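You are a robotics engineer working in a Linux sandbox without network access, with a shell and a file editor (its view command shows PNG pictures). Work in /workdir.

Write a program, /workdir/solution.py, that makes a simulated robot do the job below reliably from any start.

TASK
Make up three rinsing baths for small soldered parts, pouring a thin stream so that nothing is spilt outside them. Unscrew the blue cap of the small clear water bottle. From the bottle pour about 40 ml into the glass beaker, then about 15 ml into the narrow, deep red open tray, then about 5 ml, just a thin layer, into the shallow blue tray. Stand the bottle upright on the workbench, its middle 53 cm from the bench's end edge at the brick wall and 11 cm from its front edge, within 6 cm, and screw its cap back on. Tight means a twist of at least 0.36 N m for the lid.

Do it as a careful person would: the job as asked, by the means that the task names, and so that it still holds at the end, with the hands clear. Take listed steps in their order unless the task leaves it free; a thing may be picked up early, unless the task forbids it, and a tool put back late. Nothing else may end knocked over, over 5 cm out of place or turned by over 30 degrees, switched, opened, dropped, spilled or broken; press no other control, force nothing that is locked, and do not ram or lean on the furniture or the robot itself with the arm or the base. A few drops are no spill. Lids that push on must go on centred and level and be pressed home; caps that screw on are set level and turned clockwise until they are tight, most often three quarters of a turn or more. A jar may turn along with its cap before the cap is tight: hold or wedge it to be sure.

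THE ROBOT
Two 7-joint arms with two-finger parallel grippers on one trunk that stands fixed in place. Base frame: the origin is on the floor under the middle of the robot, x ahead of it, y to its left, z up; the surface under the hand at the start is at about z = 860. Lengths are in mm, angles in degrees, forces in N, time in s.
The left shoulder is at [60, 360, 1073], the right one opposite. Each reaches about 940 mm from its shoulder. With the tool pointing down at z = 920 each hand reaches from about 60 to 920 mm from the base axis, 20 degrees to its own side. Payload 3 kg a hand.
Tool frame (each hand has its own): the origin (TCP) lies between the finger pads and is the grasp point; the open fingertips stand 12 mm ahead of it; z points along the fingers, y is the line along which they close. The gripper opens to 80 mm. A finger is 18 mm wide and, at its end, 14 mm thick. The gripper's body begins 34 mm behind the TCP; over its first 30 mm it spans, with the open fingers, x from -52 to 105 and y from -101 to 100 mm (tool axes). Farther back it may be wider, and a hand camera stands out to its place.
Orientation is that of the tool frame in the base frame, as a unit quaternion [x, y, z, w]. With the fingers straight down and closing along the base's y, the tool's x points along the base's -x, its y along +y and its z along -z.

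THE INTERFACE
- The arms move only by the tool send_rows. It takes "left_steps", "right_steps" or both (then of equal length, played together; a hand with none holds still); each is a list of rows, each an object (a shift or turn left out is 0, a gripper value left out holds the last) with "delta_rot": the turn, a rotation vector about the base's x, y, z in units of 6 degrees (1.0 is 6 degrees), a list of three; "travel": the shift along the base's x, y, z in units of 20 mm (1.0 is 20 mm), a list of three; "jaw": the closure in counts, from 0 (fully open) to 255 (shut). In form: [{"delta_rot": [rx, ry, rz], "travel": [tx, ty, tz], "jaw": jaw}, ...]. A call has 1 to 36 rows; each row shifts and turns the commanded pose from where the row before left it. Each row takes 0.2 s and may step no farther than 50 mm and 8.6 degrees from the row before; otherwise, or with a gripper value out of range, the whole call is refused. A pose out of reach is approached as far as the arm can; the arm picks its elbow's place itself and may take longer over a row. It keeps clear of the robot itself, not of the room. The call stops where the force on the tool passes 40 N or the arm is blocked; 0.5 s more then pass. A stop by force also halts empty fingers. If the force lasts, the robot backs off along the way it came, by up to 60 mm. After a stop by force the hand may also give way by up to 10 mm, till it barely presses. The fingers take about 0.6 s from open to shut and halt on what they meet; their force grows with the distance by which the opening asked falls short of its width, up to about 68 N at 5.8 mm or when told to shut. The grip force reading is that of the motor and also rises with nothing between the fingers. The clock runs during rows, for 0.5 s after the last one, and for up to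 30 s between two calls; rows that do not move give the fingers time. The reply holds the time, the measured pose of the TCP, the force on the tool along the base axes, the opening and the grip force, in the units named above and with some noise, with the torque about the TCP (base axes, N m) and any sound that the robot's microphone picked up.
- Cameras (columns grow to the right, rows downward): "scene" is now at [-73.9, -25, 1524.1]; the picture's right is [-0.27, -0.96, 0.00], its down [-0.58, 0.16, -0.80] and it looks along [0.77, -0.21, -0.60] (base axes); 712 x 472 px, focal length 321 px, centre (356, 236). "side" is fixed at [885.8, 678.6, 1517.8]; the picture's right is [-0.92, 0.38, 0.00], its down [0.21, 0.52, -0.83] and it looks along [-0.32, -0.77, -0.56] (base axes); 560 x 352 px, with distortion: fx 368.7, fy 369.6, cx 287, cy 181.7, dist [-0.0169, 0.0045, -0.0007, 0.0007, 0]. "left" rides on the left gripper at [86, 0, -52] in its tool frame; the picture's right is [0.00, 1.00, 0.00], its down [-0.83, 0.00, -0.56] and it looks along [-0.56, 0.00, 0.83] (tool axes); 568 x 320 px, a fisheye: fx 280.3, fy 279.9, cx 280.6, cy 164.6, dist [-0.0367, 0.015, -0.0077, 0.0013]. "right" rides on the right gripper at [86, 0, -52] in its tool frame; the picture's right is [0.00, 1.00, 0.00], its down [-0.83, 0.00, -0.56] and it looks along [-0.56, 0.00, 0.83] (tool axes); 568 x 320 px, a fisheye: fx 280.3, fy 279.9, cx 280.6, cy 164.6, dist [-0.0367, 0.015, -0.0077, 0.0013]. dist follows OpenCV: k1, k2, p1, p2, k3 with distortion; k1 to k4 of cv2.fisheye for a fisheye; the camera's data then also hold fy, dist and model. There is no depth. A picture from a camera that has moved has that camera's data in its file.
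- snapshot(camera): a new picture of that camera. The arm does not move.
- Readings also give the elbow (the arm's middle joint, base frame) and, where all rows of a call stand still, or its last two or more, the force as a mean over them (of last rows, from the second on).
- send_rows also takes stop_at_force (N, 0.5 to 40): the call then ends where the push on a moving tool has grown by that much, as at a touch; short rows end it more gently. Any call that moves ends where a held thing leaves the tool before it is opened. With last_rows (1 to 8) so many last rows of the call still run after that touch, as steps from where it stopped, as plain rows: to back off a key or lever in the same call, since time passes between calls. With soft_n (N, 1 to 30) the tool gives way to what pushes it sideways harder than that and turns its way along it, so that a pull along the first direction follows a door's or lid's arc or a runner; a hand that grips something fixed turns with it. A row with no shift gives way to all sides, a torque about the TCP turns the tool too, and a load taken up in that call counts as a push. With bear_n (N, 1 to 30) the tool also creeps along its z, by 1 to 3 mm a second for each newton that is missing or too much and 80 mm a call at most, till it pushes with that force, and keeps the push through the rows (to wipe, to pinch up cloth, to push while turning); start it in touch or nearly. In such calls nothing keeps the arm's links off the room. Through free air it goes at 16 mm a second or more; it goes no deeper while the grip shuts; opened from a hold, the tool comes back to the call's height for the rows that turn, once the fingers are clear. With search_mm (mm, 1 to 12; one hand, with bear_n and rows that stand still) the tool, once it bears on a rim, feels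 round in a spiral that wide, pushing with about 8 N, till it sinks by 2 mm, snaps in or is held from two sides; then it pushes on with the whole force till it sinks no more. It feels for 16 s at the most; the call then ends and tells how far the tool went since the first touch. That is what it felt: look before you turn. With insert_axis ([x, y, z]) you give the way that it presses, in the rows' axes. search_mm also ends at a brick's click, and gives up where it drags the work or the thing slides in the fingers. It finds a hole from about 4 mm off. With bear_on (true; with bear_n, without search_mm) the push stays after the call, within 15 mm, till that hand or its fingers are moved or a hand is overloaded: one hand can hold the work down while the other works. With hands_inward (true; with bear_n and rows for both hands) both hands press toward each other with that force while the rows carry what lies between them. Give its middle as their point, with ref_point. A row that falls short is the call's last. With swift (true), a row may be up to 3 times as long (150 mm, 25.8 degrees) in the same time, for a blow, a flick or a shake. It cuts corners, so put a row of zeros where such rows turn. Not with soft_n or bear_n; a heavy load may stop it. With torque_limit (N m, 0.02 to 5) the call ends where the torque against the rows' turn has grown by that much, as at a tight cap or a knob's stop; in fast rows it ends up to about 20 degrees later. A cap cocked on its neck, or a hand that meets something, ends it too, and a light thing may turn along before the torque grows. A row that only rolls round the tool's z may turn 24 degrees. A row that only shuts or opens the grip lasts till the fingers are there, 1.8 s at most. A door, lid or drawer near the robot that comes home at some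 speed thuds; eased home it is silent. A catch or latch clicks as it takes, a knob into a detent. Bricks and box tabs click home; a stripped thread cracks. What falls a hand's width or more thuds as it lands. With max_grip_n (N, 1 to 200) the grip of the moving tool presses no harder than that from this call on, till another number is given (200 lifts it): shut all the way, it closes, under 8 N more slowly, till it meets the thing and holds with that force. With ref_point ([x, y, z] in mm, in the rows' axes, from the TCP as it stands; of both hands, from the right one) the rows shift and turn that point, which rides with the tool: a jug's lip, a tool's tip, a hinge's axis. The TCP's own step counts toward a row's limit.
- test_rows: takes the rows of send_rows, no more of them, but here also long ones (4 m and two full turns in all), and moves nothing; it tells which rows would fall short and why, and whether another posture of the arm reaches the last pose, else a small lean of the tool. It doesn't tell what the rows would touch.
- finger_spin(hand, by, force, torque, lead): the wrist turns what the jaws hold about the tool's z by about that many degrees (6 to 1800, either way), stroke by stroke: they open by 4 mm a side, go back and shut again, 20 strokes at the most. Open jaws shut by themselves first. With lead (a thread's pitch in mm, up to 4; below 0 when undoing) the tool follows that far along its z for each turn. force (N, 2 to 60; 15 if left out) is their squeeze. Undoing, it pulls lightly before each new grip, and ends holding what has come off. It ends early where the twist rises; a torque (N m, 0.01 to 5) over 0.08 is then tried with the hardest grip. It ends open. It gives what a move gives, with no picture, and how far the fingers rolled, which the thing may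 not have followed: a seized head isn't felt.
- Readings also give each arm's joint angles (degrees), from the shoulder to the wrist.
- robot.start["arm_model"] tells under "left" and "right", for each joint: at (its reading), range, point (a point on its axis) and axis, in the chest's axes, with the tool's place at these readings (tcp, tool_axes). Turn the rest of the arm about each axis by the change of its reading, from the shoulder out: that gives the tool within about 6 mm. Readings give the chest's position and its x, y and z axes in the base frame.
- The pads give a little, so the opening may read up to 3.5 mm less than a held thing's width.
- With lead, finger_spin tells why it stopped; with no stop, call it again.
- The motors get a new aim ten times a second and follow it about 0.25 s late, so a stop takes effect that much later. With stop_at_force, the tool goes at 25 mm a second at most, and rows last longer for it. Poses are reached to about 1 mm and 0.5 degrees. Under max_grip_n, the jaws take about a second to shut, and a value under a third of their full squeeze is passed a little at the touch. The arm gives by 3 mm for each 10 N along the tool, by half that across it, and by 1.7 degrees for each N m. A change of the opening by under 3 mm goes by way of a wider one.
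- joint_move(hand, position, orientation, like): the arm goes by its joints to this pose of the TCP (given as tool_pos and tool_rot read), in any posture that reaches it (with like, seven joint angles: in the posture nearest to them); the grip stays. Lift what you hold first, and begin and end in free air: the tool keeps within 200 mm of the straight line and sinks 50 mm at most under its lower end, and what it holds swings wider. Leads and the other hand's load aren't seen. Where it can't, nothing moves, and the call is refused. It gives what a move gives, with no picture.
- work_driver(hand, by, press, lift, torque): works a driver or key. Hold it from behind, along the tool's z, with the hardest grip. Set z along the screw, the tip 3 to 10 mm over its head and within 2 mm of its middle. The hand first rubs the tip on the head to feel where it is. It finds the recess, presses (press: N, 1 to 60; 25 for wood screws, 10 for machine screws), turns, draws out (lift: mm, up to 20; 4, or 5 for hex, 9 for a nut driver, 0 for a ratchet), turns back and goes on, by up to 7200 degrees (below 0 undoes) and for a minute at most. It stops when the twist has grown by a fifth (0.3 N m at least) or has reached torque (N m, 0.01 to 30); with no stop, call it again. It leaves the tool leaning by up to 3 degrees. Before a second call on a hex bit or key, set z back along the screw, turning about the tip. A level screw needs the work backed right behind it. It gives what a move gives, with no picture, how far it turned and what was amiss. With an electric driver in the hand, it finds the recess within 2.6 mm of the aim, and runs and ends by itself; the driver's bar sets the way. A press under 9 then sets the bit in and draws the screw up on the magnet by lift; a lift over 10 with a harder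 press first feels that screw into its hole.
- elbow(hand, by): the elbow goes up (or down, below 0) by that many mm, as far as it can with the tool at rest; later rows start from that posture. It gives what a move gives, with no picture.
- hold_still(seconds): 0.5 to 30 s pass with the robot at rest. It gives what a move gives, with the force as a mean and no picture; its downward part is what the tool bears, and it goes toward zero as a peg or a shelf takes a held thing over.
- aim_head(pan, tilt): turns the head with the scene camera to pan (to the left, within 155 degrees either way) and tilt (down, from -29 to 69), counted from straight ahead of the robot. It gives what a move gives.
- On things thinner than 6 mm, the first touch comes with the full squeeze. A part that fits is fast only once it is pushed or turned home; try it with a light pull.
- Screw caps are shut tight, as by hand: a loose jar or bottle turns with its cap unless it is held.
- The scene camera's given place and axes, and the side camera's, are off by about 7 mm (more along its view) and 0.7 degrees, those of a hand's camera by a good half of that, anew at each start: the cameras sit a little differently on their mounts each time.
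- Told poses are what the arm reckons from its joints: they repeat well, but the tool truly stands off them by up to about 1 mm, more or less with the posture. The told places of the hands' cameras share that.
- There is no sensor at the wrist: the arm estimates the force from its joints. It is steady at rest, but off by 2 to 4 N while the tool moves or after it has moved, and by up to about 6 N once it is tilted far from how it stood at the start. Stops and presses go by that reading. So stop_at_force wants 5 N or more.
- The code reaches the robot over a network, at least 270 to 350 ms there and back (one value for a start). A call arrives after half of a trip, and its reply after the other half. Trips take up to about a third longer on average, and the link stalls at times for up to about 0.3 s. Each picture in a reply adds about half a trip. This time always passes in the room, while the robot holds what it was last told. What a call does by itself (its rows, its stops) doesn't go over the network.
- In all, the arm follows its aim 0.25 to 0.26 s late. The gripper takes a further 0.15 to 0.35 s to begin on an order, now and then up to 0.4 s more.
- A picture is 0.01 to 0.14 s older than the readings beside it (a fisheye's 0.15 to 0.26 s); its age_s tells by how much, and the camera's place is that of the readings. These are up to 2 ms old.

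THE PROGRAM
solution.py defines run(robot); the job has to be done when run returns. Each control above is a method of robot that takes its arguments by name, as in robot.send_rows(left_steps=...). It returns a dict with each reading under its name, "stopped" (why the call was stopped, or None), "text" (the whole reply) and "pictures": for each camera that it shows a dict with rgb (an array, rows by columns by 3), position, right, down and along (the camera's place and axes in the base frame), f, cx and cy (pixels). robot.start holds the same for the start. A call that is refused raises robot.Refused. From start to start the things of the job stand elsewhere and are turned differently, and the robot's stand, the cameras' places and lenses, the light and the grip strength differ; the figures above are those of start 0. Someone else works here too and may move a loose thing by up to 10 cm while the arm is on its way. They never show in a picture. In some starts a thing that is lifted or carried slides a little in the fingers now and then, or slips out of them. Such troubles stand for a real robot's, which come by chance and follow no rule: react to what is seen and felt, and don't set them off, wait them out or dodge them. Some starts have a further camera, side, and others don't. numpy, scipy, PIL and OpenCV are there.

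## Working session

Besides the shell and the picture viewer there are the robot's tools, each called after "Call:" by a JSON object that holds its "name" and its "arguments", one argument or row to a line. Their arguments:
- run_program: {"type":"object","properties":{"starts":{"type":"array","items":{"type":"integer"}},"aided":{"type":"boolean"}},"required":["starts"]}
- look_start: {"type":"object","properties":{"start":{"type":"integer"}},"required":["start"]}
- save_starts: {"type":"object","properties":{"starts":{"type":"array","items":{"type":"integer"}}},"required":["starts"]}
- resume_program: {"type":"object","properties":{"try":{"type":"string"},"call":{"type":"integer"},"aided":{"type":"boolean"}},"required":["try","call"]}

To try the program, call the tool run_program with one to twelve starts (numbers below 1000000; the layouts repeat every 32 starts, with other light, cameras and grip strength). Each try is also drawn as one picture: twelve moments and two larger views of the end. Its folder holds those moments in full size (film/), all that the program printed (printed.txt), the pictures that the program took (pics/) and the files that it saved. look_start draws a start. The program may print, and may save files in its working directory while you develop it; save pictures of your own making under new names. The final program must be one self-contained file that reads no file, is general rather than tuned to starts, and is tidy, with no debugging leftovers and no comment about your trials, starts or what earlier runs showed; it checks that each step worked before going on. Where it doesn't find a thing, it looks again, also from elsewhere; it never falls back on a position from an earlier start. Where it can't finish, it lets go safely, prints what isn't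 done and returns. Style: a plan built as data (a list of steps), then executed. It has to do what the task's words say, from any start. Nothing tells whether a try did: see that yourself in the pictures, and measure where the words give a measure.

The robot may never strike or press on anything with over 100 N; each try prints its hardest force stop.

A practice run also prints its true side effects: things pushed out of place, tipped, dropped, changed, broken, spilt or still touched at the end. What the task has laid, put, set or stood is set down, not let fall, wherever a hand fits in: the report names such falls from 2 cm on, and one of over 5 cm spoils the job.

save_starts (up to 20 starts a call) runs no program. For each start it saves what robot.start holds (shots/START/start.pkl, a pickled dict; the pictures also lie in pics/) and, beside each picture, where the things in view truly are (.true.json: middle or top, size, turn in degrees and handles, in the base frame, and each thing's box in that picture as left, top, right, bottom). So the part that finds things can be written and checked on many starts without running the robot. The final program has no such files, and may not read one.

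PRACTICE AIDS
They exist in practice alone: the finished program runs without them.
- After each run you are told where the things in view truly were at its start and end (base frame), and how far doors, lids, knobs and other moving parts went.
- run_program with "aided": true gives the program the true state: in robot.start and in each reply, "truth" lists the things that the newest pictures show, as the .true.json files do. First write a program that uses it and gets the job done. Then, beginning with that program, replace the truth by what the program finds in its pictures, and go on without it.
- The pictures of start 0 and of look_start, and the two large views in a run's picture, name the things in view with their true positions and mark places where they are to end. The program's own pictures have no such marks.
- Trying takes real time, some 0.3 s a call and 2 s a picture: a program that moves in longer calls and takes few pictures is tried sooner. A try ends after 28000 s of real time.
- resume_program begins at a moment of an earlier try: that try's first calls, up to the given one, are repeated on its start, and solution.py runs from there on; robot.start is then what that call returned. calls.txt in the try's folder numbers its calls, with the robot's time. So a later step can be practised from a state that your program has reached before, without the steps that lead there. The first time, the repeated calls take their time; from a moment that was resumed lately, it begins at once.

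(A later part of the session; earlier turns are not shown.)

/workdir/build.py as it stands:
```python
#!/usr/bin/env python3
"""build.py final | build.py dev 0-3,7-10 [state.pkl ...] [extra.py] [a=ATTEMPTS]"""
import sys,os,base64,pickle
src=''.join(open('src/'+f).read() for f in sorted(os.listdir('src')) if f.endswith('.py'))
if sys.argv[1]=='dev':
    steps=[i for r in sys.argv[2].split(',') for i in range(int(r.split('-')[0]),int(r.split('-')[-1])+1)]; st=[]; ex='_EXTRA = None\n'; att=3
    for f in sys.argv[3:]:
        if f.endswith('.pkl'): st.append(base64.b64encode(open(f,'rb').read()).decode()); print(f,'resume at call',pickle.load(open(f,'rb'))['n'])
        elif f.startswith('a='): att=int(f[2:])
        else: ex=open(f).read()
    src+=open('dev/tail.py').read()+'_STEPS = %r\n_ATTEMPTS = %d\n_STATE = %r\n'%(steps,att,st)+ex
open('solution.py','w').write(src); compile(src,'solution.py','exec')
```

```bash
cd /workdir && cp -r src src_bak_034 && python3 build.py dev 0-10 a=5 && cat dev/tail.py | head -120
```

```text
# ================================================================ DEV LOGGING (not in the final file)
import pickle, base64, time as _time
_N = [0]; _J = [None]
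def _r(a, n=1): return np.round(np.asarray(a, float), n).tolist()
def _log(*a):
    with open('log.txt', 'a') as f: print('%4d %6.1f' % (_N[0], _J[0].link.now['time_s']), *a, file=f)
def _say(*a):
    _log(*a); print('%d|%d' % (_N[0], _J[0].link.now['time_s']), *a)
_call = Link.call
def _logged_call(self, control, **kw):
    r = _call(self, control, **kw); _N[0] += 1
    h = 'left' if 'left_steps' in kw else 'right' if 'right_steps' in kw else None
    if control == 'send_rows':
        _log(h[0], len(kw[h + '_steps']), {k: v for k, v in kw.items() if 'steps' not in k} or '', _r(r[h + '_tool_pos']), 'F', r[h + '_wrist_force'], 'M', r[h + '_moment'],
             'w', r[h + '_grip_width'], r[h + '_grasp_force'], 'J', _r(r[h + '_joint angles'], 0), r['stopped'] or '', [(k, r[k]) for k in r if 'sound' in k or 'heard' in k or 'search' in k] or '')
    elif control == 'joint_move': _log(kw['hand'][0], 0, 'joint_move', _r(r[kw['hand'] + '_tool_pos']), 'F  J', _r(r[kw['hand'] + '_joint angles'], 0), r['stopped'] or '')
    else: _log(control, kw.get('camera', ''), [k for k in r if 'short' in k] or '')
    return r
Link.call = _logged_call
def _wrap(owner, name, show, loud=False):
    f = getattr(owner, name) if owner else globals()[name]
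    def g(*a, **k):
        r = f(*a, **k); (_say if loud else _log)('  ' + name, show(r, *a)); return r
    setattr(owner, name, g) if owner else globals().__setitem__(name, g)
_s = lambda s: s and (_r(s.xy), round(s.angle), round(float(s.doubt), 1))
_wrap(None, 'find_mount', lambda r, *a: r if r is None else _r(r))
_wrap(None, 'find_bench', lambda r, *a: r and (_r(r.corner), round(r.angle, 2)))
_wrap(None, 'find_thing', lambda r, v, n, *a: (n, _s(r)))
_wrap(None, 'find_neck', lambda r, *a: _s(r))
_wrap(None, 'find_ring', lambda r, v, *a: r if r is None else (_r(r), _r((r - v.tool[0]) @ v.tool[1], 2)))
_wrap(None, 'find_level', lambda r, *a: r and (round(r, 2), round((r - EMPTY_LEVEL) * ML_PER_MM, 1)))
_wrap(None, 'shows_bath', lambda r, *a: r); _wrap(None, 'shows_cap', lambda r, *a: r)
_wrap(Job, 'feasible', lambda r, *a: (r.arm.name, round(r.heading), r.roll, round(r.height)))
_stream = Job.stream
def _logged_stream(self, spout, amount, flow):
    v = self.volume; tips = []; send = self.holder.send
    def spy(frames, *a, **k):
        r = send(frames, *a, **k)
        tips.append((self.link.now['time_s'], self.holder.tilt, [math.degrees(math.acos(f[1][2, 0])) for f in frames])); return r
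    self.holder.send = spy
    try: _stream(self, spout, amount, flow)
    finally: del self.holder.send
    R = self.readiness
    pickle.dump(dict(v=v, amount=amount, flow=flow, lean=self.lean, ready=(R.extra, R.doubt), tips=tips, ring=self.ring), open('pour%d.pkl' % _N[0], 'wb'))
    _say('  pour %.1f-%.1f ready %.1f/%.1f' % (v, amount, R.extra, R.doubt))
Job.stream = _logged_stream
_wrap(Job, 'gauge', lambda r, j: '%.1f shift %s' % (j.volume, _r(SIGHT @ (j.ring - j.gripped), 2)), True)
for _n in ('search', 'fetch', 'regrip'): _wrap(Job, _n, lambda r, j, *a: a, True)
def _state(job):
    P = lambda p: (p.place, p.angles)
    return dict(n=_N[0], arms=[(a.aim, P(a.at), a.at is a.rest, a.mount) for a in job.arms], holder=job.holder and job.holder.name,
                bench=job.place and (job.place.bench.corner, job.place.bench.angle), things=job.place and {k: tuple(v) for k, v in job.place.things.items()},
                gauge_poses=[P(p) for p in job.gauge_poses], model=job.link.robot.start.get('arm_model'),
                ready=vars(job.readiness).copy(), plain={k: v for k, v in vars(job).items() if k not in ('readiness', 'link', 'left', 'right', 'arms', 'place', 'holder', 'gauge_poses', 'gauge_offset')}, offs=[job.gauge_offset[a] for a in job.arms])
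def _restore(robot, st):
    robot.start.setdefault('arm_model', st['model']); robot.start.setdefault('chest position', [0, 0, 1072.8])
    job = Job(robot); _N[0] = st['n']
    for a, (aim, at, rest, mount) in zip(job.arms, st['arms']): a.aim, a.at, a.mount = aim, a.rest if rest else Pose(at[0], *at[1]), mount
    job.holder = st['holder'] and getattr(job, st['holder'])
    job.place = Workplace(Bench(*st['bench'])); job.place.things = {k: Sighting(*v) for k, v in st['things'].items()}
    job.gauge_poses = [Pose(p, *a) for p, a in st['gauge_poses']]; vars(job).update(st['plain']); job.gauge_offset = dict(zip(job.arms, st.get('offs', (0, 0))))
    job.readiness = Readiness(); vars(job.readiness).update(st.get('ready', {}))
    return job
_run = run; _Job = Job
def run(robot):
    global ATTEMPTS, PLAN, Job
    ATTEMPTS = _ATTEMPTS
    sts = [pickle.loads(base64.b64decode(s)) for s in _STATE]
    off = lambda st: sum(np.linalg.norm(np.array(robot.start[h + '_tool_pos']) - a[0][0]) for h, a in zip(('left', 'right'), st['arms']))
    st0 = min(sts, key=off) if sts else None
    job = _restore(robot, st0) if st0 else Job(robot)
    _J[0] = job; t0 = _time.time(); marks = []
    if _EXTRA: return _EXTRA(job)
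    def logged(index, step):
        def action(job, *a):
            st = _state(job); st['model'] = st['model'] or st0['model']
            pickle.dump(st, open('state%d.pkl' % index, 'wb'))
            _log('STEP', index, step.words); marks.append('%d:%d/%ds' % (index, _N[0], job.link.now['time_s']))
            step.action(job, *a)
            if index == 0: _log('bench', _r(job.place.bench.corner), round(job.place.bench.angle, 1), {k: _s(v) for k, v in job.place.things.items()})
        return step._replace(action=action)
    PLAN = [logged(i, PLAN[i]) for i in _STEPS]; Job = lambda robot: job
    try: _run(robot)
    finally: print(' '.join(marks), 'end %d/%ds real %ds' % (_N[0], job.link.now['time_s'], _time.time() - t0))
```

Call:
{"name": "run_program", "arguments": {
  "starts": [39,40,41,42,43,45,46,47]
}}

```text
start 39: the program ran to its end; ended at 639 s after 321 calls; force stops 0; side effects: none; picture: runs/034_start39/film.png
truly, at the start (base frame, mm): water bottle middle [674.0, -77.0, 934.0], turned 164.0 degrees; lab beaker middle [736.0, -354.0, 907.0], turned -11.0 degrees; small red tray middle [744.0, 152.0, 870.0], turned -136.0 degrees; blue load tray middle [736.0, 58.0, 864.0], turned -6.0 degrees; workbench right end top [780.0, -220.0, 860.0], turned -90.0 degrees; vice jaw middle [545.0, -420.0, 930.0], slid to 0.0 (shut 0.0, open 80.0); vice screw bar middle [470.0, -420.0, 906.0], turned to 0.0 degrees (shut 0.0, open 200.0); lid middle [674.0, -77.0, 1003.0], turned 164.0 degrees
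truly, at the end (base frame, mm): water bottle middle [690.0, -46.0, 934.0], turned 161.0 degrees; lab beaker middle [736.0, -354.0, 907.0], turned -11.0 degrees; small red tray middle [744.0, 152.0, 870.0], turned -136.0 degrees; blue load tray middle [736.0, 58.0, 864.0], turned -6.0 degrees; workbench right end top [780.0, -220.0, 860.0], turned -90.0 degrees; vice jaw middle [545.0, -420.0, 930.0], slid to 0.0 (shut 0.0, open 80.0); vice screw bar middle [470.0, -420.0, 906.0], turned to 0.0 degrees (shut 0.0, open 200.0)
truly, parts that move: vice jaw slides from 0 (shut) to 80 (open) mm: 0 at the start, 0 to 0 on the way, 0 at the end; vice screw bar turns from 0 (shut) to 200 (open) degrees: 0 at the start, 0 to 0 on the way, 0 at the end; crane boom turns from 0 (shut) to 360 (open) degrees: -0 at the start, -0 to -0 on the way, -0 at the end; parts scale tare button slides from 0 (shut) to 2 (open) mm: -0 at the start, -0 to -0 on the way, -0 at the end; test button slides from 0 (shut) to 3 (open) mm: -0 at the start, -0 to -0 on the way, -0 at the end; hook down button slides from 0 (shut) to 3 (open) mm: -0 at the start, -0 to -0 on the way, -0 at the end; crane hook turns from -100 (shut) to 100 (open) degrees: -0 at the start, -0 to -0 on the way, -0 at the end; hoist line slides from -44 (shut) to 69 (open) mm: 0 at the start, 0 to 0 on the way, 0 at the end
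49|101   gauge 149.3 shift [0.1, 0.01, -0.55]
60|128   pour 149.3-24.3 ready 0.0/3.5
63|133   gauge 121.1 shift [0.13, -0.05, -0.61]
103|204   regrip ()
107|211   gauge 121.1 shift [-0.02, 0.09, 0.53]
115|232   pour 121.1-9.1 ready 0.0/3.5
151|297   regrip ()
155|303   gauge 111.4 shift [-0.01, -0.17, -0.76]
163|323   pour 111.4-2.1 ready 0.0/3.5
166|328   gauge 108.2 shift [0.02, -0.24, -0.74]
41.1 ml are in the beaker.
174|352   pour 108.2-12.7 ready 3.9/1.9
211|415   regrip ()
215|421   gauge 94.0 shift [-0.01, -0.31, -1.43]
14.2 ml are in the red tray.
223|442   pour 94.0-2.7 ready 0.0/3.5
227|448   gauge 90.7 shift [-0.02, -0.37, -1.08]
235|467   pour 90.7-1.5 ready 1.7/1.8
238|472   gauge 89.5 shift [-0.03, -0.48, -1.17]
4.4 ml are in the blue tray.
Done.
0:0/0s 1:13/21s 2:23/43s 3:38/80s 4:45/95s 5:166/328s 6:215/421s 7:238/472s 8:272/528s 9:285/554s 10:299/596s end 321/638s real 1899s

start 40: the program ran to its end; ended at 321 s after 143 calls; force stops 0; side effects: none; picture: runs/034_start40/film.png
truly, at the start (base frame, mm): water bottle middle [665.0, -23.0, 934.0], turned -157.0 degrees; lab beaker middle [764.0, -397.0, 907.0], turned -169.0 degrees; small red tray middle [678.0, 187.0, 870.0], turned 104.0 degrees; blue load tray middle [753.0, -96.0, 864.0], turned 135.0 degrees; workbench right end top [730.0, -170.0, 860.0], turned -90.0 degrees; vice jaw middle [494.0, -370.0, 930.0], slid to 0.0 (shut 0.0, open 80.0); lid middle [665.0, -23.0, 1003.0], turned -157.0 degrees; vice screw bar middle [420.0, -370.0, 906.0], turned to 0.0 degrees (shut 0.0, open 200.0); parts scale tare button middle [829.0, -265.0, 879.0], slid to -0.0 (shut 0.0, open 2.0)
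truly, at the end (base frame, mm): water bottle middle [650.0, 32.0, 934.0], turned -157.0 degrees; lab beaker middle [764.0, -397.0, 907.0], turned -169.0 degrees; small red tray middle [678.0, 187.0, 870.0], turned 104.0 degrees; blue load tray middle [753.0, -96.0, 864.0], turned 135.0 degrees; workbench right end top [730.0, -170.0, 860.0], turned -90.0 degrees; vice jaw middle [494.0, -370.0, 930.0], slid to 0.0 (shut 0.0, open 80.0); vice screw bar middle [420.0, -370.0, 906.0], turned to 0.0 degrees (shut 0.0, open 200.0)
truly, parts that move: vice jaw slides from 0 (shut) to 80 (open) mm: 0 at the start, 0 to 0 on the way, 0 at the end; vice screw bar turns from 0 (shut) to 200 (open) degrees: 0 at the start, 0 to 0 on the way, 0 at the end; parts scale tare button slides from 0 (shut) to 2 (open) mm: -0 at the start, -0 to -0 on the way, -0 at the end; crane boom turns from 0 (shut) to 360 (open) degrees: -0 at the start, -0 to -0 on the way, -0 at the end; test button slides from 0 (shut) to 3 (open) mm: -0 at the start, -0 to -0 on the way, -0 at the end; crane hook turns from -100 (shut) to 100 (open) degrees: -0 at the start, -0 to -0 on the way, -0 at the end; hoist line slides from -44 (shut) to 69 (open) mm: 0 at the start, 0 to 0 on the way, 0 at the end; winch drum turns from -587 (shut) to 928 (open) degrees: 0 at the start, 0 to 0 on the way, 0 at the end
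45|95   gauge 148.6 shift [-0.09, 0.14, -0.18]
53|119   pour 148.6-24.3 ready 0.0/3.5
56|124   gauge 122.6 shift [-0.15, 0.13, -0.03]
64|146   pour 122.6-12.9 ready 1.8/1.6
67|151   gauge 107.2 shift [-0.19, 0.12, 0.06]
41.4 ml are in the beaker.
75|175   pour 107.2-13.3 ready 3.9/1.3
78|179   gauge 92.3 shift [-0.21, 0.11, 0.16]
14.9 ml are in the red tray.
86|201   pour 92.3-4.2 ready 5.0/1.3
89|205   gauge 87.4 shift [-0.27, 0.09, 0.24]
5.0 ml are in the blue tray.
Done.
0:0/0s 1:9/16s 2:19/36s 3:34/73s 4:41/89s 5:67/151s 6:78/179s 7:89/205s 8:107/233s 9:122/262s 10:136/305s end 143/320s real 1125s

start 41: the program ran to its end; ended at 454 s after 207 calls; force stops 0; side effects: none; picture: runs/034_start41/film.png
truly, at the start (base frame, mm): water bottle middle [683.0, 49.0, 934.0], turned -13.0 degrees; lab beaker middle [727.0, -330.0, 907.0], turned -82.0 degrees; small red tray middle [846.0, 322.0, 870.0], turned -144.0 degrees; blue load tray middle [764.0, 111.0, 864.0], turned 107.0 degrees; workbench right end top [730.0, -170.0, 860.0], turned -90.0 degrees; lid middle [683.0, 49.0, 1003.0], turned -13.0 degrees; vice jaw middle [494.0, -370.0, 930.0], slid to 0.0 (shut 0.0, open 80.0); vice screw bar middle [420.0, -370.0, 906.0], turned to 0.0 degrees (shut 0.0, open 200.0); parts scale tare button middle [829.0, -265.0, 879.0], slid to -0.0 (shut 0.0, open 2.0)
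truly, at the end (base frame, mm): water bottle middle [651.0, 30.0, 934.0], turned -14.0 degrees; lab beaker middle [727.0, -330.0, 907.0], turned -82.0 degrees; small red tray middle [846.0, 322.0, 870.0], turned -144.0 degrees; blue load tray middle [764.0, 111.0, 864.0], turned 107.0 degrees; workbench right end top [730.0, -170.0, 860.0], turned -90.0 degrees; vice jaw middle [494.0, -370.0, 930.0], slid to 0.0 (shut 0.0, open 80.0); vice screw bar middle [420.0, -370.0, 906.0], turned to 0.0 degrees (shut 0.0, open 200.0)
truly, parts that move: vice jaw slides from 0 (shut) to 80 (open) mm: 0 at the start, 0 to 0 on the way, 0 at the end; vice screw bar turns from 0 (shut) to 200 (open) degrees: 0 at the start, 0 to 0 on the way, 0 at the end; parts scale tare button slides from 0 (shut) to 2 (open) mm: -0 at the start, -0 to -0 on the way, -0 at the end; crane boom turns from 0 (shut) to 360 (open) degrees: -0 at the start, -0 to -0 on the way, -0 at the end; test button slides from 0 (shut) to 3 (open) mm: -0 at the start, -0 to -0 on the way, -0 at the end; crane hook turns from -100 (shut) to 100 (open) degrees: -0 at the start, -0 to -0 on the way, -0 at the end; hook down button slides from 0 (shut) to 3 (open) mm: -0 at the start, -0 to -0 on the way, -0 at the end; hoist line turns from -80 (shut) to 80 (open) degrees: -0 at the start, -0 to -0 on the way, -0 at the end
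46|98   gauge 148.1 shift [0.05, -0.05, -0.03]
54|123   pour 148.1-24.3 ready 0.0/3.5
57|128   gauge 119.0 shift [0.06, -0.05, 0.0]
65|151   pour 119.0-10.2 ready 5.0/1.6
68|156   gauge 108.8 shift [0.08, -0.09, 0.03]
39.3 ml are in the beaker.
112|233   regrip ()
116|239   gauge 108.8 shift [-0.04, -0.01, -0.1]
124|262   pour 108.8-10.8 ready 0.0/3.5
127|267   gauge 94.8 shift [-0.08, -0.02, 0.04]
14.0 ml are in the red tray.
137|292   pour 94.8-4.0 ready 4.7/1.6
140|297   gauge 90.9 shift [-0.11, 0.0, 0.17]
150|321   pour 90.9-1.2 ready 4.5/1.4
154|328   gauge 90.0 shift [-0.15, -0.02, 0.29]
4.8 ml are in the blue tray.
Done.
0:0/0s 1:9/16s 2:20/39s 3:35/76s 4:42/91s 5:68/156s 6:127/267s 7:154/328s 8:174/366s 9:187/396s 10:201/440s end 207/453s real 1535s

start 42: the program ran to its end; ended at 573 s after 265 calls; force stops 0; side effects: none; picture: runs/034_start42/film.png
truly, at the start (base frame, mm): water bottle middle [752.0, -133.0, 934.0], turned 63.0 degrees; lab beaker middle [667.0, -291.0, 907.0], turned -121.0 degrees; small red tray middle [717.0, 224.0, 870.0], turned 179.0 degrees; blue load tray middle [823.0, -16.0, 864.0], turned 34.0 degrees; workbench right end top [780.0, -220.0, 860.0], turned -90.0 degrees; vice jaw middle [545.0, -420.0, 930.0], slid to 0.0 (shut 0.0, open 80.0); vice screw bar middle [470.0, -420.0, 906.0], turned to 0.0 degrees (shut 0.0, open 200.0); lid middle [752.0, -133.0, 1003.0], turned 63.0 degrees
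truly, at the end (base frame, mm): water bottle middle [703.0, -20.0, 934.0], turned 73.0 degrees; lab beaker middle [667.0, -291.0, 907.0], turned -121.0 degrees; small red tray middle [717.0, 224.0, 870.0], turned 179.0 degrees; blue load tray middle [823.0, -16.0, 864.0], turned 34.0 degrees; workbench right end top [780.0, -220.0, 860.0], turned -90.0 degrees; vice jaw middle [545.0, -420.0, 930.0], slid to 0.0 (shut 0.0, open 80.0); vice screw bar middle [470.0, -420.0, 906.0], turned to 0.0 degrees (shut 0.0, open 200.0)
truly, parts that move: vice jaw slides from 0 (shut) to 80 (open) mm: 0 at the start, 0 to 0 on the way, 0 at the end; vice screw bar turns from 0 (shut) to 200 (open) degrees: 0 at the start, 0 to 0 on the way, 0 at the end; crane boom turns from 0 (shut) to 360 (open) degrees: -0 at the start, -0 to -0 on the way, -0 at the end; parts scale tare button slides from 0 (shut) to 2 (open) mm: -0 at the start, -0 to -0 on the way, -0 at the end; test button slides from 0 (shut) to 3 (open) mm: -0 at the start, -0 to -0 on the way, -0 at the end; hook down button slides from 0 (shut) to 3 (open) mm: -0 at the start, -0 to -0 on the way, -0 at the end; hook up button slides from 0 (shut) to 3 (open) mm: -0 at the start, -0 to -0 on the way, -0 at the end; speed dial turns from -60 (shut) to 60 (open) degrees: -0 at the start, -0 to -0 on the way, -0 at the end
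55|115   gauge 147.7 shift [-0.06, 0.01, 0.18]
79|169   pour 147.7-24.3 ready 0.0/3.5
82|175   gauge 120.1 shift [-0.08, 0.01, 0.03]
94|206   pour 120.1-11.5 ready 3.5/1.6
97|211   gauge 108.7 shift [-0.05, -0.02, -0.06]
39.0 ml are in the beaker.
123|260   gauge 108.7 shift [-0.01, 0.03, 0.01]
131|283   pour 108.7-10.8 ready 0.0/3.5
154|319   regrip ()
158|326   gauge 95.5 shift [-0.01, 0.04, 0.32]
166|347   pour 95.5-1.3 ready 0.0/3.5
169|352   gauge 94.5 shift [0.06, 0.02, 0.33]
14.2 ml are in the red tray.
177|376   pour 94.5-3.7 ready -1.3/2.1
180|381   gauge 89.4 shift [0.07, 0.07, 0.47]
5.1 ml are in the blue tray.
Could not set the cap on the bottle: the cap has slid in the fingers.
Done.
0:0/0s 1:14/24s 2:30/56s 3:45/94s 4:51/108s 5:97/211s 6:169/352s 7:180/381s 8:201/420s 7:223/469s 8:234/488s 9:245/516s 10:259/559s end 265/572s real 1692s

start 43: the program ran to its end; ended at 484 s after 224 calls; force stops 0; side effects: none; picture: runs/034_start43/film.png
truly, at the start (base frame, mm): water bottle middle [692.0, -132.0, 934.0], turned 135.0 degrees; lab beaker middle [741.0, -235.0, 907.0], turned -146.0 degrees; small red tray middle [843.0, 352.0, 870.0], turned 165.0 degrees; blue load tray middle [869.0, 42.0, 864.0], turned 171.0 degrees; workbench right end top [780.0, -170.0, 860.0], turned -90.0 degrees; vice jaw middle [545.0, -370.0, 930.0], slid to 0.0 (shut 0.0, open 80.0); lid middle [692.0, -132.0, 1003.0], turned 135.0 degrees; vice screw bar middle [470.0, -370.0, 906.0], turned to 0.0 degrees (shut 0.0, open 200.0)
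truly, at the end (base frame, mm): water bottle middle [698.0, 36.0, 934.0], turned 159.0 degrees; lab beaker middle [741.0, -235.0, 907.0], turned -146.0 degrees; small red tray middle [843.0, 352.0, 870.0], turned 165.0 degrees; blue load tray middle [869.0, 42.0, 864.0], turned 171.0 degrees; workbench right end top [780.0, -170.0, 860.0], turned -90.0 degrees; vice jaw middle [545.0, -370.0, 930.0], slid to 0.0 (shut 0.0, open 80.0); vice screw bar middle [470.0, -370.0, 906.0], turned to 0.0 degrees (shut 0.0, open 200.0)
truly, parts that move: vice jaw slides from 0 (shut) to 80 (open) mm: 0 at the start, 0 to 0 on the way, 0 at the end; vice screw bar turns from 0 (shut) to 200 (open) degrees: 0 at the start, 0 to 0 on the way, 0 at the end; crane boom turns from 0 (shut) to 360 (open) degrees: -0 at the start, -0 to -0 on the way, -0 at the end; parts scale tare button slides from 0 (shut) to 2 (open) mm: -0 at the start, -0 to -0 on the way, -0 at the end; test button slides from 0 (shut) to 3 (open) mm: -0 at the start, -0 to -0 on the way, -0 at the end; hook down button slides from 0 (shut) to 3 (open) mm: -0 at the start, -0 to -0 on the way, -0 at the end; crane hook turns from -100 (shut) to 100 (open) degrees: -0 at the start, -0 to -0 on the way, -0 at the end; hoist line slides from -44 (shut) to 69 (open) mm: 0 at the start, 0 to 0 on the way, 0 at the end
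54|106   gauge 150.4 shift [-0.04, 0.03, -0.05]
68|139   pour 150.4-24.3 ready 0.0/3.5
71|144   gauge 128.5 shift [-0.06, 0.02, 0.02]
87|182   pour 128.5-16.7 ready -2.5/1.6
90|187   gauge 111.9 shift [-0.14, 0.01, -0.08]
38.5 ml are in the beaker.
115|234   gauge 111.9 shift [0.01, 0.03, -0.25]
123|256   pour 111.9-10.8 ready 0.0/3.5
126|261   gauge 100.7 shift [0.0, 0.08, -0.09]
134|281   pour 100.7-3.4 ready 0.8/1.6
137|286   gauge 98.5 shift [0.04, 0.09, -0.12]
145|305   pour 98.5-1.5 ready -1.2/1.4
149|312   gauge 97.3 shift [0.02, 0.13, 0.04]
14.7 ml are in the red tray.
157|335   pour 97.3-4.1 ready -1.7/1.4
160|339   gauge 93.6 shift [0.04, 0.19, 0.09]
168|361   pour 93.6-1.3 ready -2.2/1.3
172|367   gauge 92.7 shift [0.05, 0.24, 0.2]
4.6 ml are in the blue tray.
Done.
0:0/0s 1:9/15s 2:25/45s 3:40/80s 4:50/99s 5:90/187s 6:149/312s 7:172/367s 8:193/406s 9:204/429s 10:218/470s end 224/483s real 1586s

start 45: the program ran to its end; ended at 438 s after 200 calls; force stops 0; side effects: none; picture: runs/034_start45/film.png
truly, at the start (base frame, mm): water bottle middle [682.0, -81.0, 934.0], turned -131.0 degrees; lab beaker middle [676.0, -240.0, 907.0], turned -144.0 degrees; small red tray middle [898.0, 252.0, 870.0], turned 172.0 degrees; blue load tray middle [797.0, -103.0, 864.0], turned 66.0 degrees; workbench right end top [780.0, -220.0, 860.0], turned -90.0 degrees; lid middle [682.0, -81.0, 1003.0], turned -131.0 degrees; vice jaw middle [544.0, -420.0, 930.0], slid to 0.0 (shut 0.0, open 80.0); vice screw bar middle [470.0, -420.0, 906.0], turned to 0.0 degrees (shut 0.0, open 200.0)
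truly, at the end (base frame, mm): water bottle middle [701.0, -20.0, 934.0], turned -130.0 degrees; lab beaker middle [676.0, -240.0, 907.0], turned -144.0 degrees; small red tray middle [898.0, 252.0, 870.0], turned 172.0 degrees; blue load tray middle [797.0, -103.0, 864.0], turned 66.0 degrees; workbench right end top [780.0, -220.0, 860.0], turned -90.0 degrees; vice jaw middle [544.0, -420.0, 930.0], slid to 0.0 (shut 0.0, open 80.0); vice screw bar middle [470.0, -420.0, 906.0], turned to 0.0 degrees (shut 0.0, open 200.0)
truly, parts that move: vice jaw slides from 0 (shut) to 80 (open) mm: 0 at the start, 0 to 0 on the way, 0 at the end; vice screw bar turns from 0 (shut) to 200 (open) degrees: 0 at the start, 0 to 0 on the way, 0 at the end; crane boom turns from 0 (shut) to 360 (open) degrees: -0 at the start, -0 to -0 on the way, -0 at the end; parts scale tare button slides from 0 (shut) to 2 (open) mm: -0 at the start, -0 to -0 on the way, -0 at the end; test button slides from 0 (shut) to 3 (open) mm: -0 at the start, -0 to -0 on the way, -0 at the end; crane hook turns from -100 (shut) to 100 (open) degrees: -0 at the start, -0 to -0 on the way, -0 at the end; hoist line slides from -44 (shut) to 69 (open) mm: 0 at the start, 0 to 0 on the way, 0 at the end; slewing gear turns from 0 (shut) to 360 (open) degrees: -0 at the start, -0 to -0 on the way, -0 at the end
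54|107   gauge 151.4 shift [-0.05, 0.04, 0.19]
62|131   pour 151.4-24.3 ready 0.0/3.5
65|135   gauge 127.1 shift [0.14, 0.0, 0.75]
73|157   pour 127.1-14.5 ready 0.0/1.6
76|162   gauge 112.9 shift [-0.26, -0.13, -0.22]
38.5 ml are in the beaker.
102|212   gauge 112.9 shift [-0.04, -0.05, 0.21]
110|235   pour 112.9-10.8 ready 0.0/3.5
113|240   gauge 102.6 shift [0.11, -0.09, 0.51]
121|261   pour 102.6-4.2 ready -0.7/1.6
124|266   gauge 98.3 shift [0.07, -0.07, 0.74]
14.6 ml are in the red tray.
134|292   pour 98.3-4.1 ready -0.5/1.4
138|299   gauge 94.3 shift [0.1, -0.01, 0.73]
146|320   pour 94.3-1.1 ready -0.8/1.3
149|325   gauge 93.1 shift [0.14, 0.01, 0.83]
5.2 ml are in the blue tray.
Done.
0:0/0s 1:9/15s 2:25/45s 3:40/81s 4:50/100s 5:76/162s 6:124/266s 7:149/325s 8:169/363s 9:180/385s 10:194/426s end 200/438s real 1530s

start 46: the program ran to its end; ended at 451 s after 207 calls; force stops 0; side effects: none; picture: runs/034_start46/film.png
truly, at the start (base frame, mm): water bottle middle [666.0, -201.0, 934.0], turned 169.0 degrees; lab beaker middle [767.0, -130.0, 907.0], turned -122.0 degrees; small red tray middle [768.0, 254.0, 870.0], turned -14.0 degrees; blue load tray middle [777.0, 0.0, 864.0], turned -91.0 degrees; workbench right end top [780.0, -220.0, 860.0], turned -90.0 degrees; lid middle [666.0, -201.0, 1003.0], turned 169.0 degrees; vice jaw middle [545.0, -420.0, 930.0], slid to 0.0 (shut 0.0, open 80.0); vice screw bar middle [470.0, -420.0, 906.0], turned to 0.0 degrees (shut 0.0, open 200.0)
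truly, at the end (base frame, mm): water bottle middle [697.0, -14.0, 934.0], turned -179.0 degrees; lab beaker middle [767.0, -130.0, 907.0], turned -122.0 degrees; small red tray middle [768.0, 254.0, 870.0], turned -14.0 degrees; blue load tray middle [777.0, 0.0, 864.0], turned -91.0 degrees; workbench right end top [780.0, -220.0, 860.0], turned -90.0 degrees; vice jaw middle [545.0, -420.0, 930.0], slid to 0.0 (shut 0.0, open 80.0); vice screw bar middle [470.0, -420.0, 906.0], turned to 0.0 degrees (shut 0.0, open 200.0)
truly, parts that move: vice jaw slides from 0 (shut) to 80 (open) mm: 0 at the start, 0 to 0 on the way, 0 at the end; vice screw bar turns from 0 (shut) to 200 (open) degrees: 0 at the start, 0 to 0 on the way, 0 at the end; crane boom turns from 0 (shut) to 360 (open) degrees: -0 at the start, -0 to -0 on the way, -0 at the end; parts scale tare button slides from 0 (shut) to 2 (open) mm: -0 at the start, -0 to -0 on the way, -0 at the end; test button slides from 0 (shut) to 3 (open) mm: -0 at the start, -0 to -0 on the way, -0 at the end; hook down button slides from 0 (shut) to 3 (open) mm: -0 at the start, -0 to -0 on the way, -0 at the end; hook up button slides from 0 (shut) to 3 (open) mm: -0 at the start, -0 to -0 on the way, -0 at the end; speed dial turns from -60 (shut) to 60 (open) degrees: -0 at the start, -0 to -0 on the way, -0 at the end
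55|108   gauge 150.6 shift [-0.02, -0.0, 0.3]
63|132   pour 150.6-24.3 ready 0.0/3.5
66|136   gauge 126.3 shift [-0.04, -0.03, 0.22]
74|158   pour 126.3-14.5 ready 0.0/1.6
77|162   gauge 111.9 shift [-0.05, -0.05, 0.38]
38.7 ml are in the beaker.
103|210   gauge 111.9 shift [-0.03, -0.06, 0.05]
114|237   pour 111.9-10.8 ready 0.0/3.5
117|243   gauge 101.0 shift [0.0, -0.04, -0.19]
125|264   pour 101.0-3.7 ready 0.3/1.6
128|269   gauge 97.7 shift [0.06, -0.1, -0.14]
14.3 ml are in the red tray.
138|296   pour 97.7-4.1 ready -0.3/1.4
141|300   gauge 94.9 shift [0.09, -0.09, 0.14]
151|326   pour 94.9-2.0 ready -1.9/1.3
154|330   gauge 93.3 shift [0.09, -0.08, 0.18]
4.4 ml are in the blue tray.
Done.
0:0/0s 1:10/16s 2:27/47s 3:42/83s 4:51/101s 5:77/162s 6:128/269s 7:154/330s 8:174/366s 9:187/397s 10:201/439s end 207/451s real 1530s

start 47: the program ran to its end; ended at 520 s after 245 calls; force stops 0; side effects: none; picture: runs/034_start47/film.png
truly, at the start (base frame, mm): water bottle middle [761.0, 39.0, 934.0], turned -13.0 degrees; lab beaker middle [780.0, -359.0, 907.0], turned -41.0 degrees; small red tray middle [720.0, 295.0, 870.0], turned -144.0 degrees; blue load tray middle [843.0, 47.0, 864.0], turned 63.0 degrees; workbench right end top [830.0, -170.0, 860.0], turned -90.0 degrees; vice jaw middle [594.0, -370.0, 930.0], slid to 0.0 (shut 0.0, open 80.0); lid middle [761.0, 39.0, 1003.0], turned -13.0 degrees; vice screw bar middle [520.0, -370.0, 906.0], turned to 0.0 degrees (shut 0.0, open 200.0)
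truly, at the end (base frame, mm): water bottle middle [732.0, 31.0, 934.0], turned -15.0 degrees; lab beaker middle [780.0, -359.0, 907.0], turned -41.0 degrees; small red tray middle [720.0, 295.0, 870.0], turned -144.0 degrees; blue load tray middle [843.0, 47.0, 864.0], turned 63.0 degrees; workbench right end top [830.0, -170.0, 860.0], turned -90.0 degrees; vice screw bar middle [520.0, -370.0, 906.0], turned to 0.0 degrees (shut 0.0, open 200.0); vice jaw middle [594.0, -370.0, 930.0], slid to 0.0 (shut 0.0, open 80.0)
truly, parts that move: vice jaw slides from 0 (shut) to 80 (open) mm: 0 at the start, 0 to 0 on the way, 0 at the end; vice screw bar turns from 0 (shut) to 200 (open) degrees: 0 at the start, 0 to 0 on the way, 0 at the end; crane boom turns from 0 (shut) to 360 (open) degrees: -0 at the start, -0 to -0 on the way, -0 at the end; parts scale tare button slides from 0 (shut) to 2 (open) mm: -0 at the start, -0 to -0 on the way, -0 at the end; test button slides from 0 (shut) to 3 (open) mm: -0 at the start, -0 to -0 on the way, -0 at the end; hook down button slides from 0 (shut) to 3 (open) mm: -0 at the start, -0 to -0 on the way, -0 at the end; hook up button slides from 0 (shut) to 3 (open) mm: -0 at the start, -0 to -0 on the way, -0 at the end; speed dial turns from -60 (shut) to 60 (open) degrees: -0 at the start, -0 to -0 on the way, -0 at the end
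53|106   gauge 150.6 shift [-0.03, 0.02, 0.12]
73|151   pour 150.6-24.3 ready 0.0/3.5
76|157   gauge 127.1 shift [-0.02, 0.01, 0.12]
102|202   regrip ()
106|208   gauge 127.1 shift [-0.04, 0.04, 0.16]
114|231   pour 127.1-12.9 ready 0.0/3.5
117|236   gauge 115.3 shift [-0.0, 0.01, 0.27]
125|257   pour 115.3-4.7 ready -1.6/1.6
128|263   gauge 109.9 shift [0.07, -0.0, 0.33]
40.7 ml are in the beaker.
154|312   gauge 109.9 shift [-0.02, -0.02, 0.12]
163|336   pour 109.9-10.8 ready 0.0/3.5
167|342   gauge 97.9 shift [-0.03, -0.04, 0.2]
176|363   pour 97.9-2.9 ready 1.8/1.6
179|368   gauge 95.5 shift [-0.04, -0.12, 0.09]
14.4 ml are in the red tray.
191|398   pour 95.5-4.1 ready 1.0/1.4
194|403   gauge 91.0 shift [0.07, -0.21, 0.36]
4.5 ml are in the blue tray.
Done.
0:0/0s 1:9/15s 2:25/45s 3:40/81s 4:49/99s 5:128/263s 6:179/368s 7:194/403s 8:214/441s 9:224/463s 10:239/507s end 245/519s real 1664s
```

```bash
cd /workdir && for r in runs/034_*; do echo == $r; grep -E "fell short|heard|sound|shows_bath False|find_ring None|find_level None|find_mount None|joint_move" $r/log.txt | cut -c1-170; grep -c "torque" $r/log.txt; grep -E "torque_limit" $r/log.txt | tail -1 | cut -c1-260; done
```

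```text
== runs/034_start39
   9   15.7   find_mount None
  11   19.0   find_mount None
  13   21.7   find_mount None
  23   43.3   find_ring None
  44   95.6 l 0 joint_move [430.3, 460.1, 1229.7] F  J [-4.0, -32.0, -8.0, 126.0, -4.0, 86.0, -101.0] 
 103  204.7   find_ring None
 151  297.2   find_ring None
 211  415.5   find_ring None
 225  446.9 r 0 joint_move [559.3, -154.3, 1074.8] F  J [36.0, -8.0, -2.0, 148.0, -130.0, 62.0, -29.0] 
 272  528.5   find_ring None
 321  638.6 r 0 joint_move [429.9, -459.5, 1230.2] F  J [3.0, -32.0, -13.0, 126.0, -7.0, 86.0, -98.0] 
4
 296  590.4 l 25 {'torque_limit': 0.7} [691.3, -46.4, 1012.7] F [0.4, -0.8, 2.3] M [0.03, 0.04, -0.19] w 28.5 50.3 J [25.0, 42.0, 12.0, 65.0, -8.0, 73.0, 70.0] stopped in row 4 (left hand): the torque grew by the amount asked; the commanded pose is now the mea
== runs/034_start40
  40   89.1 l 0 joint_move [429.6, 460.3, 1229.8] F  J [-2.0, -32.0, -10.0, 126.0, -5.0, 86.0, -100.0] 
 143  320.5 r 0 joint_move [430.0, -460.1, 1230.3] F  J [10.0, -34.0, -18.0, 126.0, -10.0, 87.0, -95.0] 
4
 133  299.6 l 25 {'torque_limit': 0.7} [650.1, 32.5, 1011.9] F [0.9, -0.1, -0.1] M [-0.13, 0.12, -0.32] w 28.3 51.3 J [15.0, 26.0, 16.0, 92.0, -8.0, 63.0, 63.0] stopped in row 8 (left hand): the torque grew by the amount asked; the commanded pose is now the me
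== runs/034_start41
  41   91.8 l 0 joint_move [430.1, 460.1, 1230.2] F  J [-1.0, -32.0, -11.0, 126.0, -6.0, 86.0, -100.0] 
  78  178.8 r 0 joint_move [430.1, -460.2, 1230.0] F  J [2.0, -32.0, -13.0, 126.0, -7.0, 86.0, -98.0] 
  91  203.1 l 0 joint_move [509.0, 170.2, 1074.7] F  J [33.0, -16.0, 3.0, 157.0, -128.0, 63.0, -29.0] 
  93  204.6   find_ring None
  93  204.6   find_ring None
 152  326.5 l 0 joint_move [509.1, 170.4, 1074.8] F  J [36.0, -16.0, 0.0, 157.0, -129.0, 63.0, -29.0] 
 164  349.0 l 0 joint_move [429.8, 460.0, 1230.3] F  J [2.0, -32.0, -12.0, 126.0, -7.0, 86.0, -98.0] 
4
 198  434.5 l 25 {'torque_limit': 0.7} [651.4, 28.8, 1013.0] F [1.5, -2.1, -0.2] M [0.13, 0.08, 0.07] w 28.3 50.6 J [20.0, 26.0, 11.0, 92.0, -5.0, 63.0, 68.0] stopped in row 5 (left hand): the torque grew by the amount asked; the commanded pose is now the meas
== runs/034_start42
   4    5.6   find_mount None
   6    9.3   find_mount None
   8   12.3   find_mount None
  10   18.4 l 0 joint_move [429.6, 460.3, 1229.9] F  J [-3.0, -32.0, -9.0, 126.0, -5.0, 86.0, -100.0] 
  60  124.6   shows_bath False
  66  135.1   shows_bath False
  76  154.9   shows_bath False
  91  193.6   shows_bath False
 107  232.8 r 0 joint_move [428.5, -460.5, 1230.3] F  J [-2.0, -32.0, -10.0, 126.0, -6.0, 85.0, -100.0] 
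 121  259.2 l 0 joint_move [637.3, 160.6, 1074.6] F  J [24.0, 3.0, 5.0, 135.0, -131.0, 60.0, -30.0] 
 190  402.5 l 0 joint_move [430.2, 459.3, 1229.8] F  J [6.0, -33.0, -15.0, 126.0, -8.0, 86.0, -97.0] 
4
 256  553.2 l 25 {'torque_limit': 0.7} [704.4, -19.9, 1012.4] F [-1.1, -0.9, 1.8] M [0.1, 0.09, -0.18] w 28.4 48.4 J [26.0, 41.0, 7.0, 67.0, -5.0, 72.0, 66.0] stopped in row 4 (left hand): the torque grew by the amount asked; the commanded pose is now the meas
== runs/034_start43
  46   95.5 l 0 joint_move [430.2, 460.3, 1229.7] F  J [-4.0, -32.0, -8.0, 126.0, -4.0, 85.0, -101.0] 
  59  115.5   shows_bath False
  76  153.6   shows_bath False
 113  233.2 l 0 joint_move [637.6, 176.9, 1075.1] F  J [25.0, 2.0, 2.0, 136.0, -131.0, 60.0, -30.0] 
 147  310.9 l 0 joint_move [637.4, 177.1, 1074.9] F  J [30.0, 2.0, -2.0, 136.0, -131.0, 60.0, -30.0] 
 170  366.4 l 0 joint_move [637.4, 176.5, 1074.7] F  J [36.0, 3.0, -9.0, 136.0, -131.0, 60.0, -29.0] 
 182  388.3 l 0 joint_move [430.1, 459.5, 1230.4] F  J [2.0, -32.0, -12.0, 126.0, -7.0, 86.0, -98.0] 
4
 215  464.6 l 25 {'torque_limit': 0.7} [699.1, 35.6, 1012.6] F [0.1, 2.2, 0.6] M [-0.09, 0.22, -0.06] w 28.4 49.9 J [23.0, 33.0, 6.0, 79.0, -3.0, 67.0, 62.0] stopped in row 5 (left hand): the torque grew by the amount asked; the commanded pose is now the measu
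== runs/034_start45
  46   96.4 l 0 joint_move [430.2, 460.2, 1230.2] F  J [-3.0, -32.0, -9.0, 126.0, -5.0, 86.0, -100.0] 
  86  183.8 r 0 joint_move [430.1, -460.4, 1229.8] F  J [-2.0, -32.0, -10.0, 126.0, -5.0, 86.0, -100.0] 
 100  211.2 l 0 joint_move [598.3, 160.2, 1075.5] F  J [18.0, -2.0, 13.0, 142.0, -131.0, 61.0, -29.0] 
 136  297.6 l 0 joint_move [598.4, 158.4, 1075.2] F  J [31.0, -2.0, -0.0, 142.0, -130.0, 61.0, -30.0] 
 159  346.1 l 0 joint_move [429.7, 460.1, 1229.7] F  J [3.0, -32.0, -13.0, 126.0, -7.0, 86.0, -98.0] 
4
 191  420.6 l 25 {'torque_limit': 0.7} [696.7, -22.1, 1012.8] F [0.8, -1.8, -1.4] M [0.27, 0.03, -0.17] w 28.3 51.2 J [26.0, 40.0, 7.0, 69.0, -5.0, 72.0, 68.0] stopped in row 4 (left hand): the torque grew by the amount asked; the commanded pose is now the mea
== runs/034_start46
   6   11.5 l 0 joint_move [430.5, 460.0, 1230.1] F  J [-4.0, -32.0, -8.0, 126.0, -4.0, 85.0, -101.0] 
  87  183.9 r 0 joint_move [429.5, -460.3, 1230.0] F  J [-0.0, -32.0, -11.0, 126.0, -6.0, 86.0, -99.0] 
 101  209.3 l 0 joint_move [595.7, 124.8, 1074.8] F  J [8.0, -0.0, 26.0, 140.0, -131.0, 61.0, -29.0] 
 104  213.3 l 0 joint_move [595.7, 124.8, 1074.8] F  J [8.0, -0.0, 26.0, 140.0, -131.0, 61.0, -29.0] 
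 164  350.7 l 0 joint_move [430.1, 460.4, 1229.3] F  J [-1.0, -32.0, -11.0, 126.0, -6.0, 86.0, -100.0] 
4
 198  433.3 l 25 {'torque_limit': 0.7} [696.5, -14.6, 1012.6] F [-0.9, -0.9, -0.3] M [0.12, -0.16, -0.07] w 28.3 51.4 J [26.0, 38.0, 7.0, 71.0, -4.0, 70.0, 63.0] stopped in row 5 (left hand): the torque grew by the amount asked; the commanded pose is now the m
== runs/034_start47
  58  115.3   shows_bath False
  64  126.3   shows_bath False
  70  137.2   shows_bath False
  81  167.6   find_ring None
 138  284.4 r 0 joint_move [430.2, -459.7, 1230.4] F  J [5.0, -33.0, -15.0, 126.0, -8.0, 86.0, -97.0] 
 152  310.6 l 0 joint_move [609.0, 170.3, 1075.5] F  J [-3.0, -2.0, 32.0, 141.0, -131.0, 60.0, -29.0] 
 155  314.7 l 0 joint_move [609.1, 170.3, 1075.1] F  J [-3.0, -1.0, 32.0, 141.0, -131.0, 60.0, -29.0] 
 165  340.9 l 0 joint_move [609.2, 170.2, 1075.2] F  J [9.0, -1.0, 21.0, 141.0, -130.0, 60.0, -29.0] 
 168  344.8 l 0 joint_move [609.2, 170.2, 1075.2] F  J [9.0, -1.0, 21.0, 141.0, -130.0, 60.0, -29.0] 
 204  423.8 l 0 joint_move [429.7, 459.6, 1230.0] F  J [-2.0, -32.0, -10.0, 126.0, -5.0, 86.0, -100.0] 
 238  507.9 l 0 joint_move [430.3, 459.5, 1229.8] F  J [-6.0, -32.0, -7.0, 126.0, -4.0, 85.0, -101.0] 
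4
 235  500.4 l 25 {'torque_limit': 0.7} [729.5, 28.5, 1012.5] F [0.2, 0.1, 0.6] M [-0.15, 0.13, 0.02] w 28.5 51.7 J [28.0, 40.0, -2.0, 68.0, 1.0, 72.0, 60.0] stopped in row 4 (left hand): the torque grew by the amount asked; the commanded pose is now the measur
```

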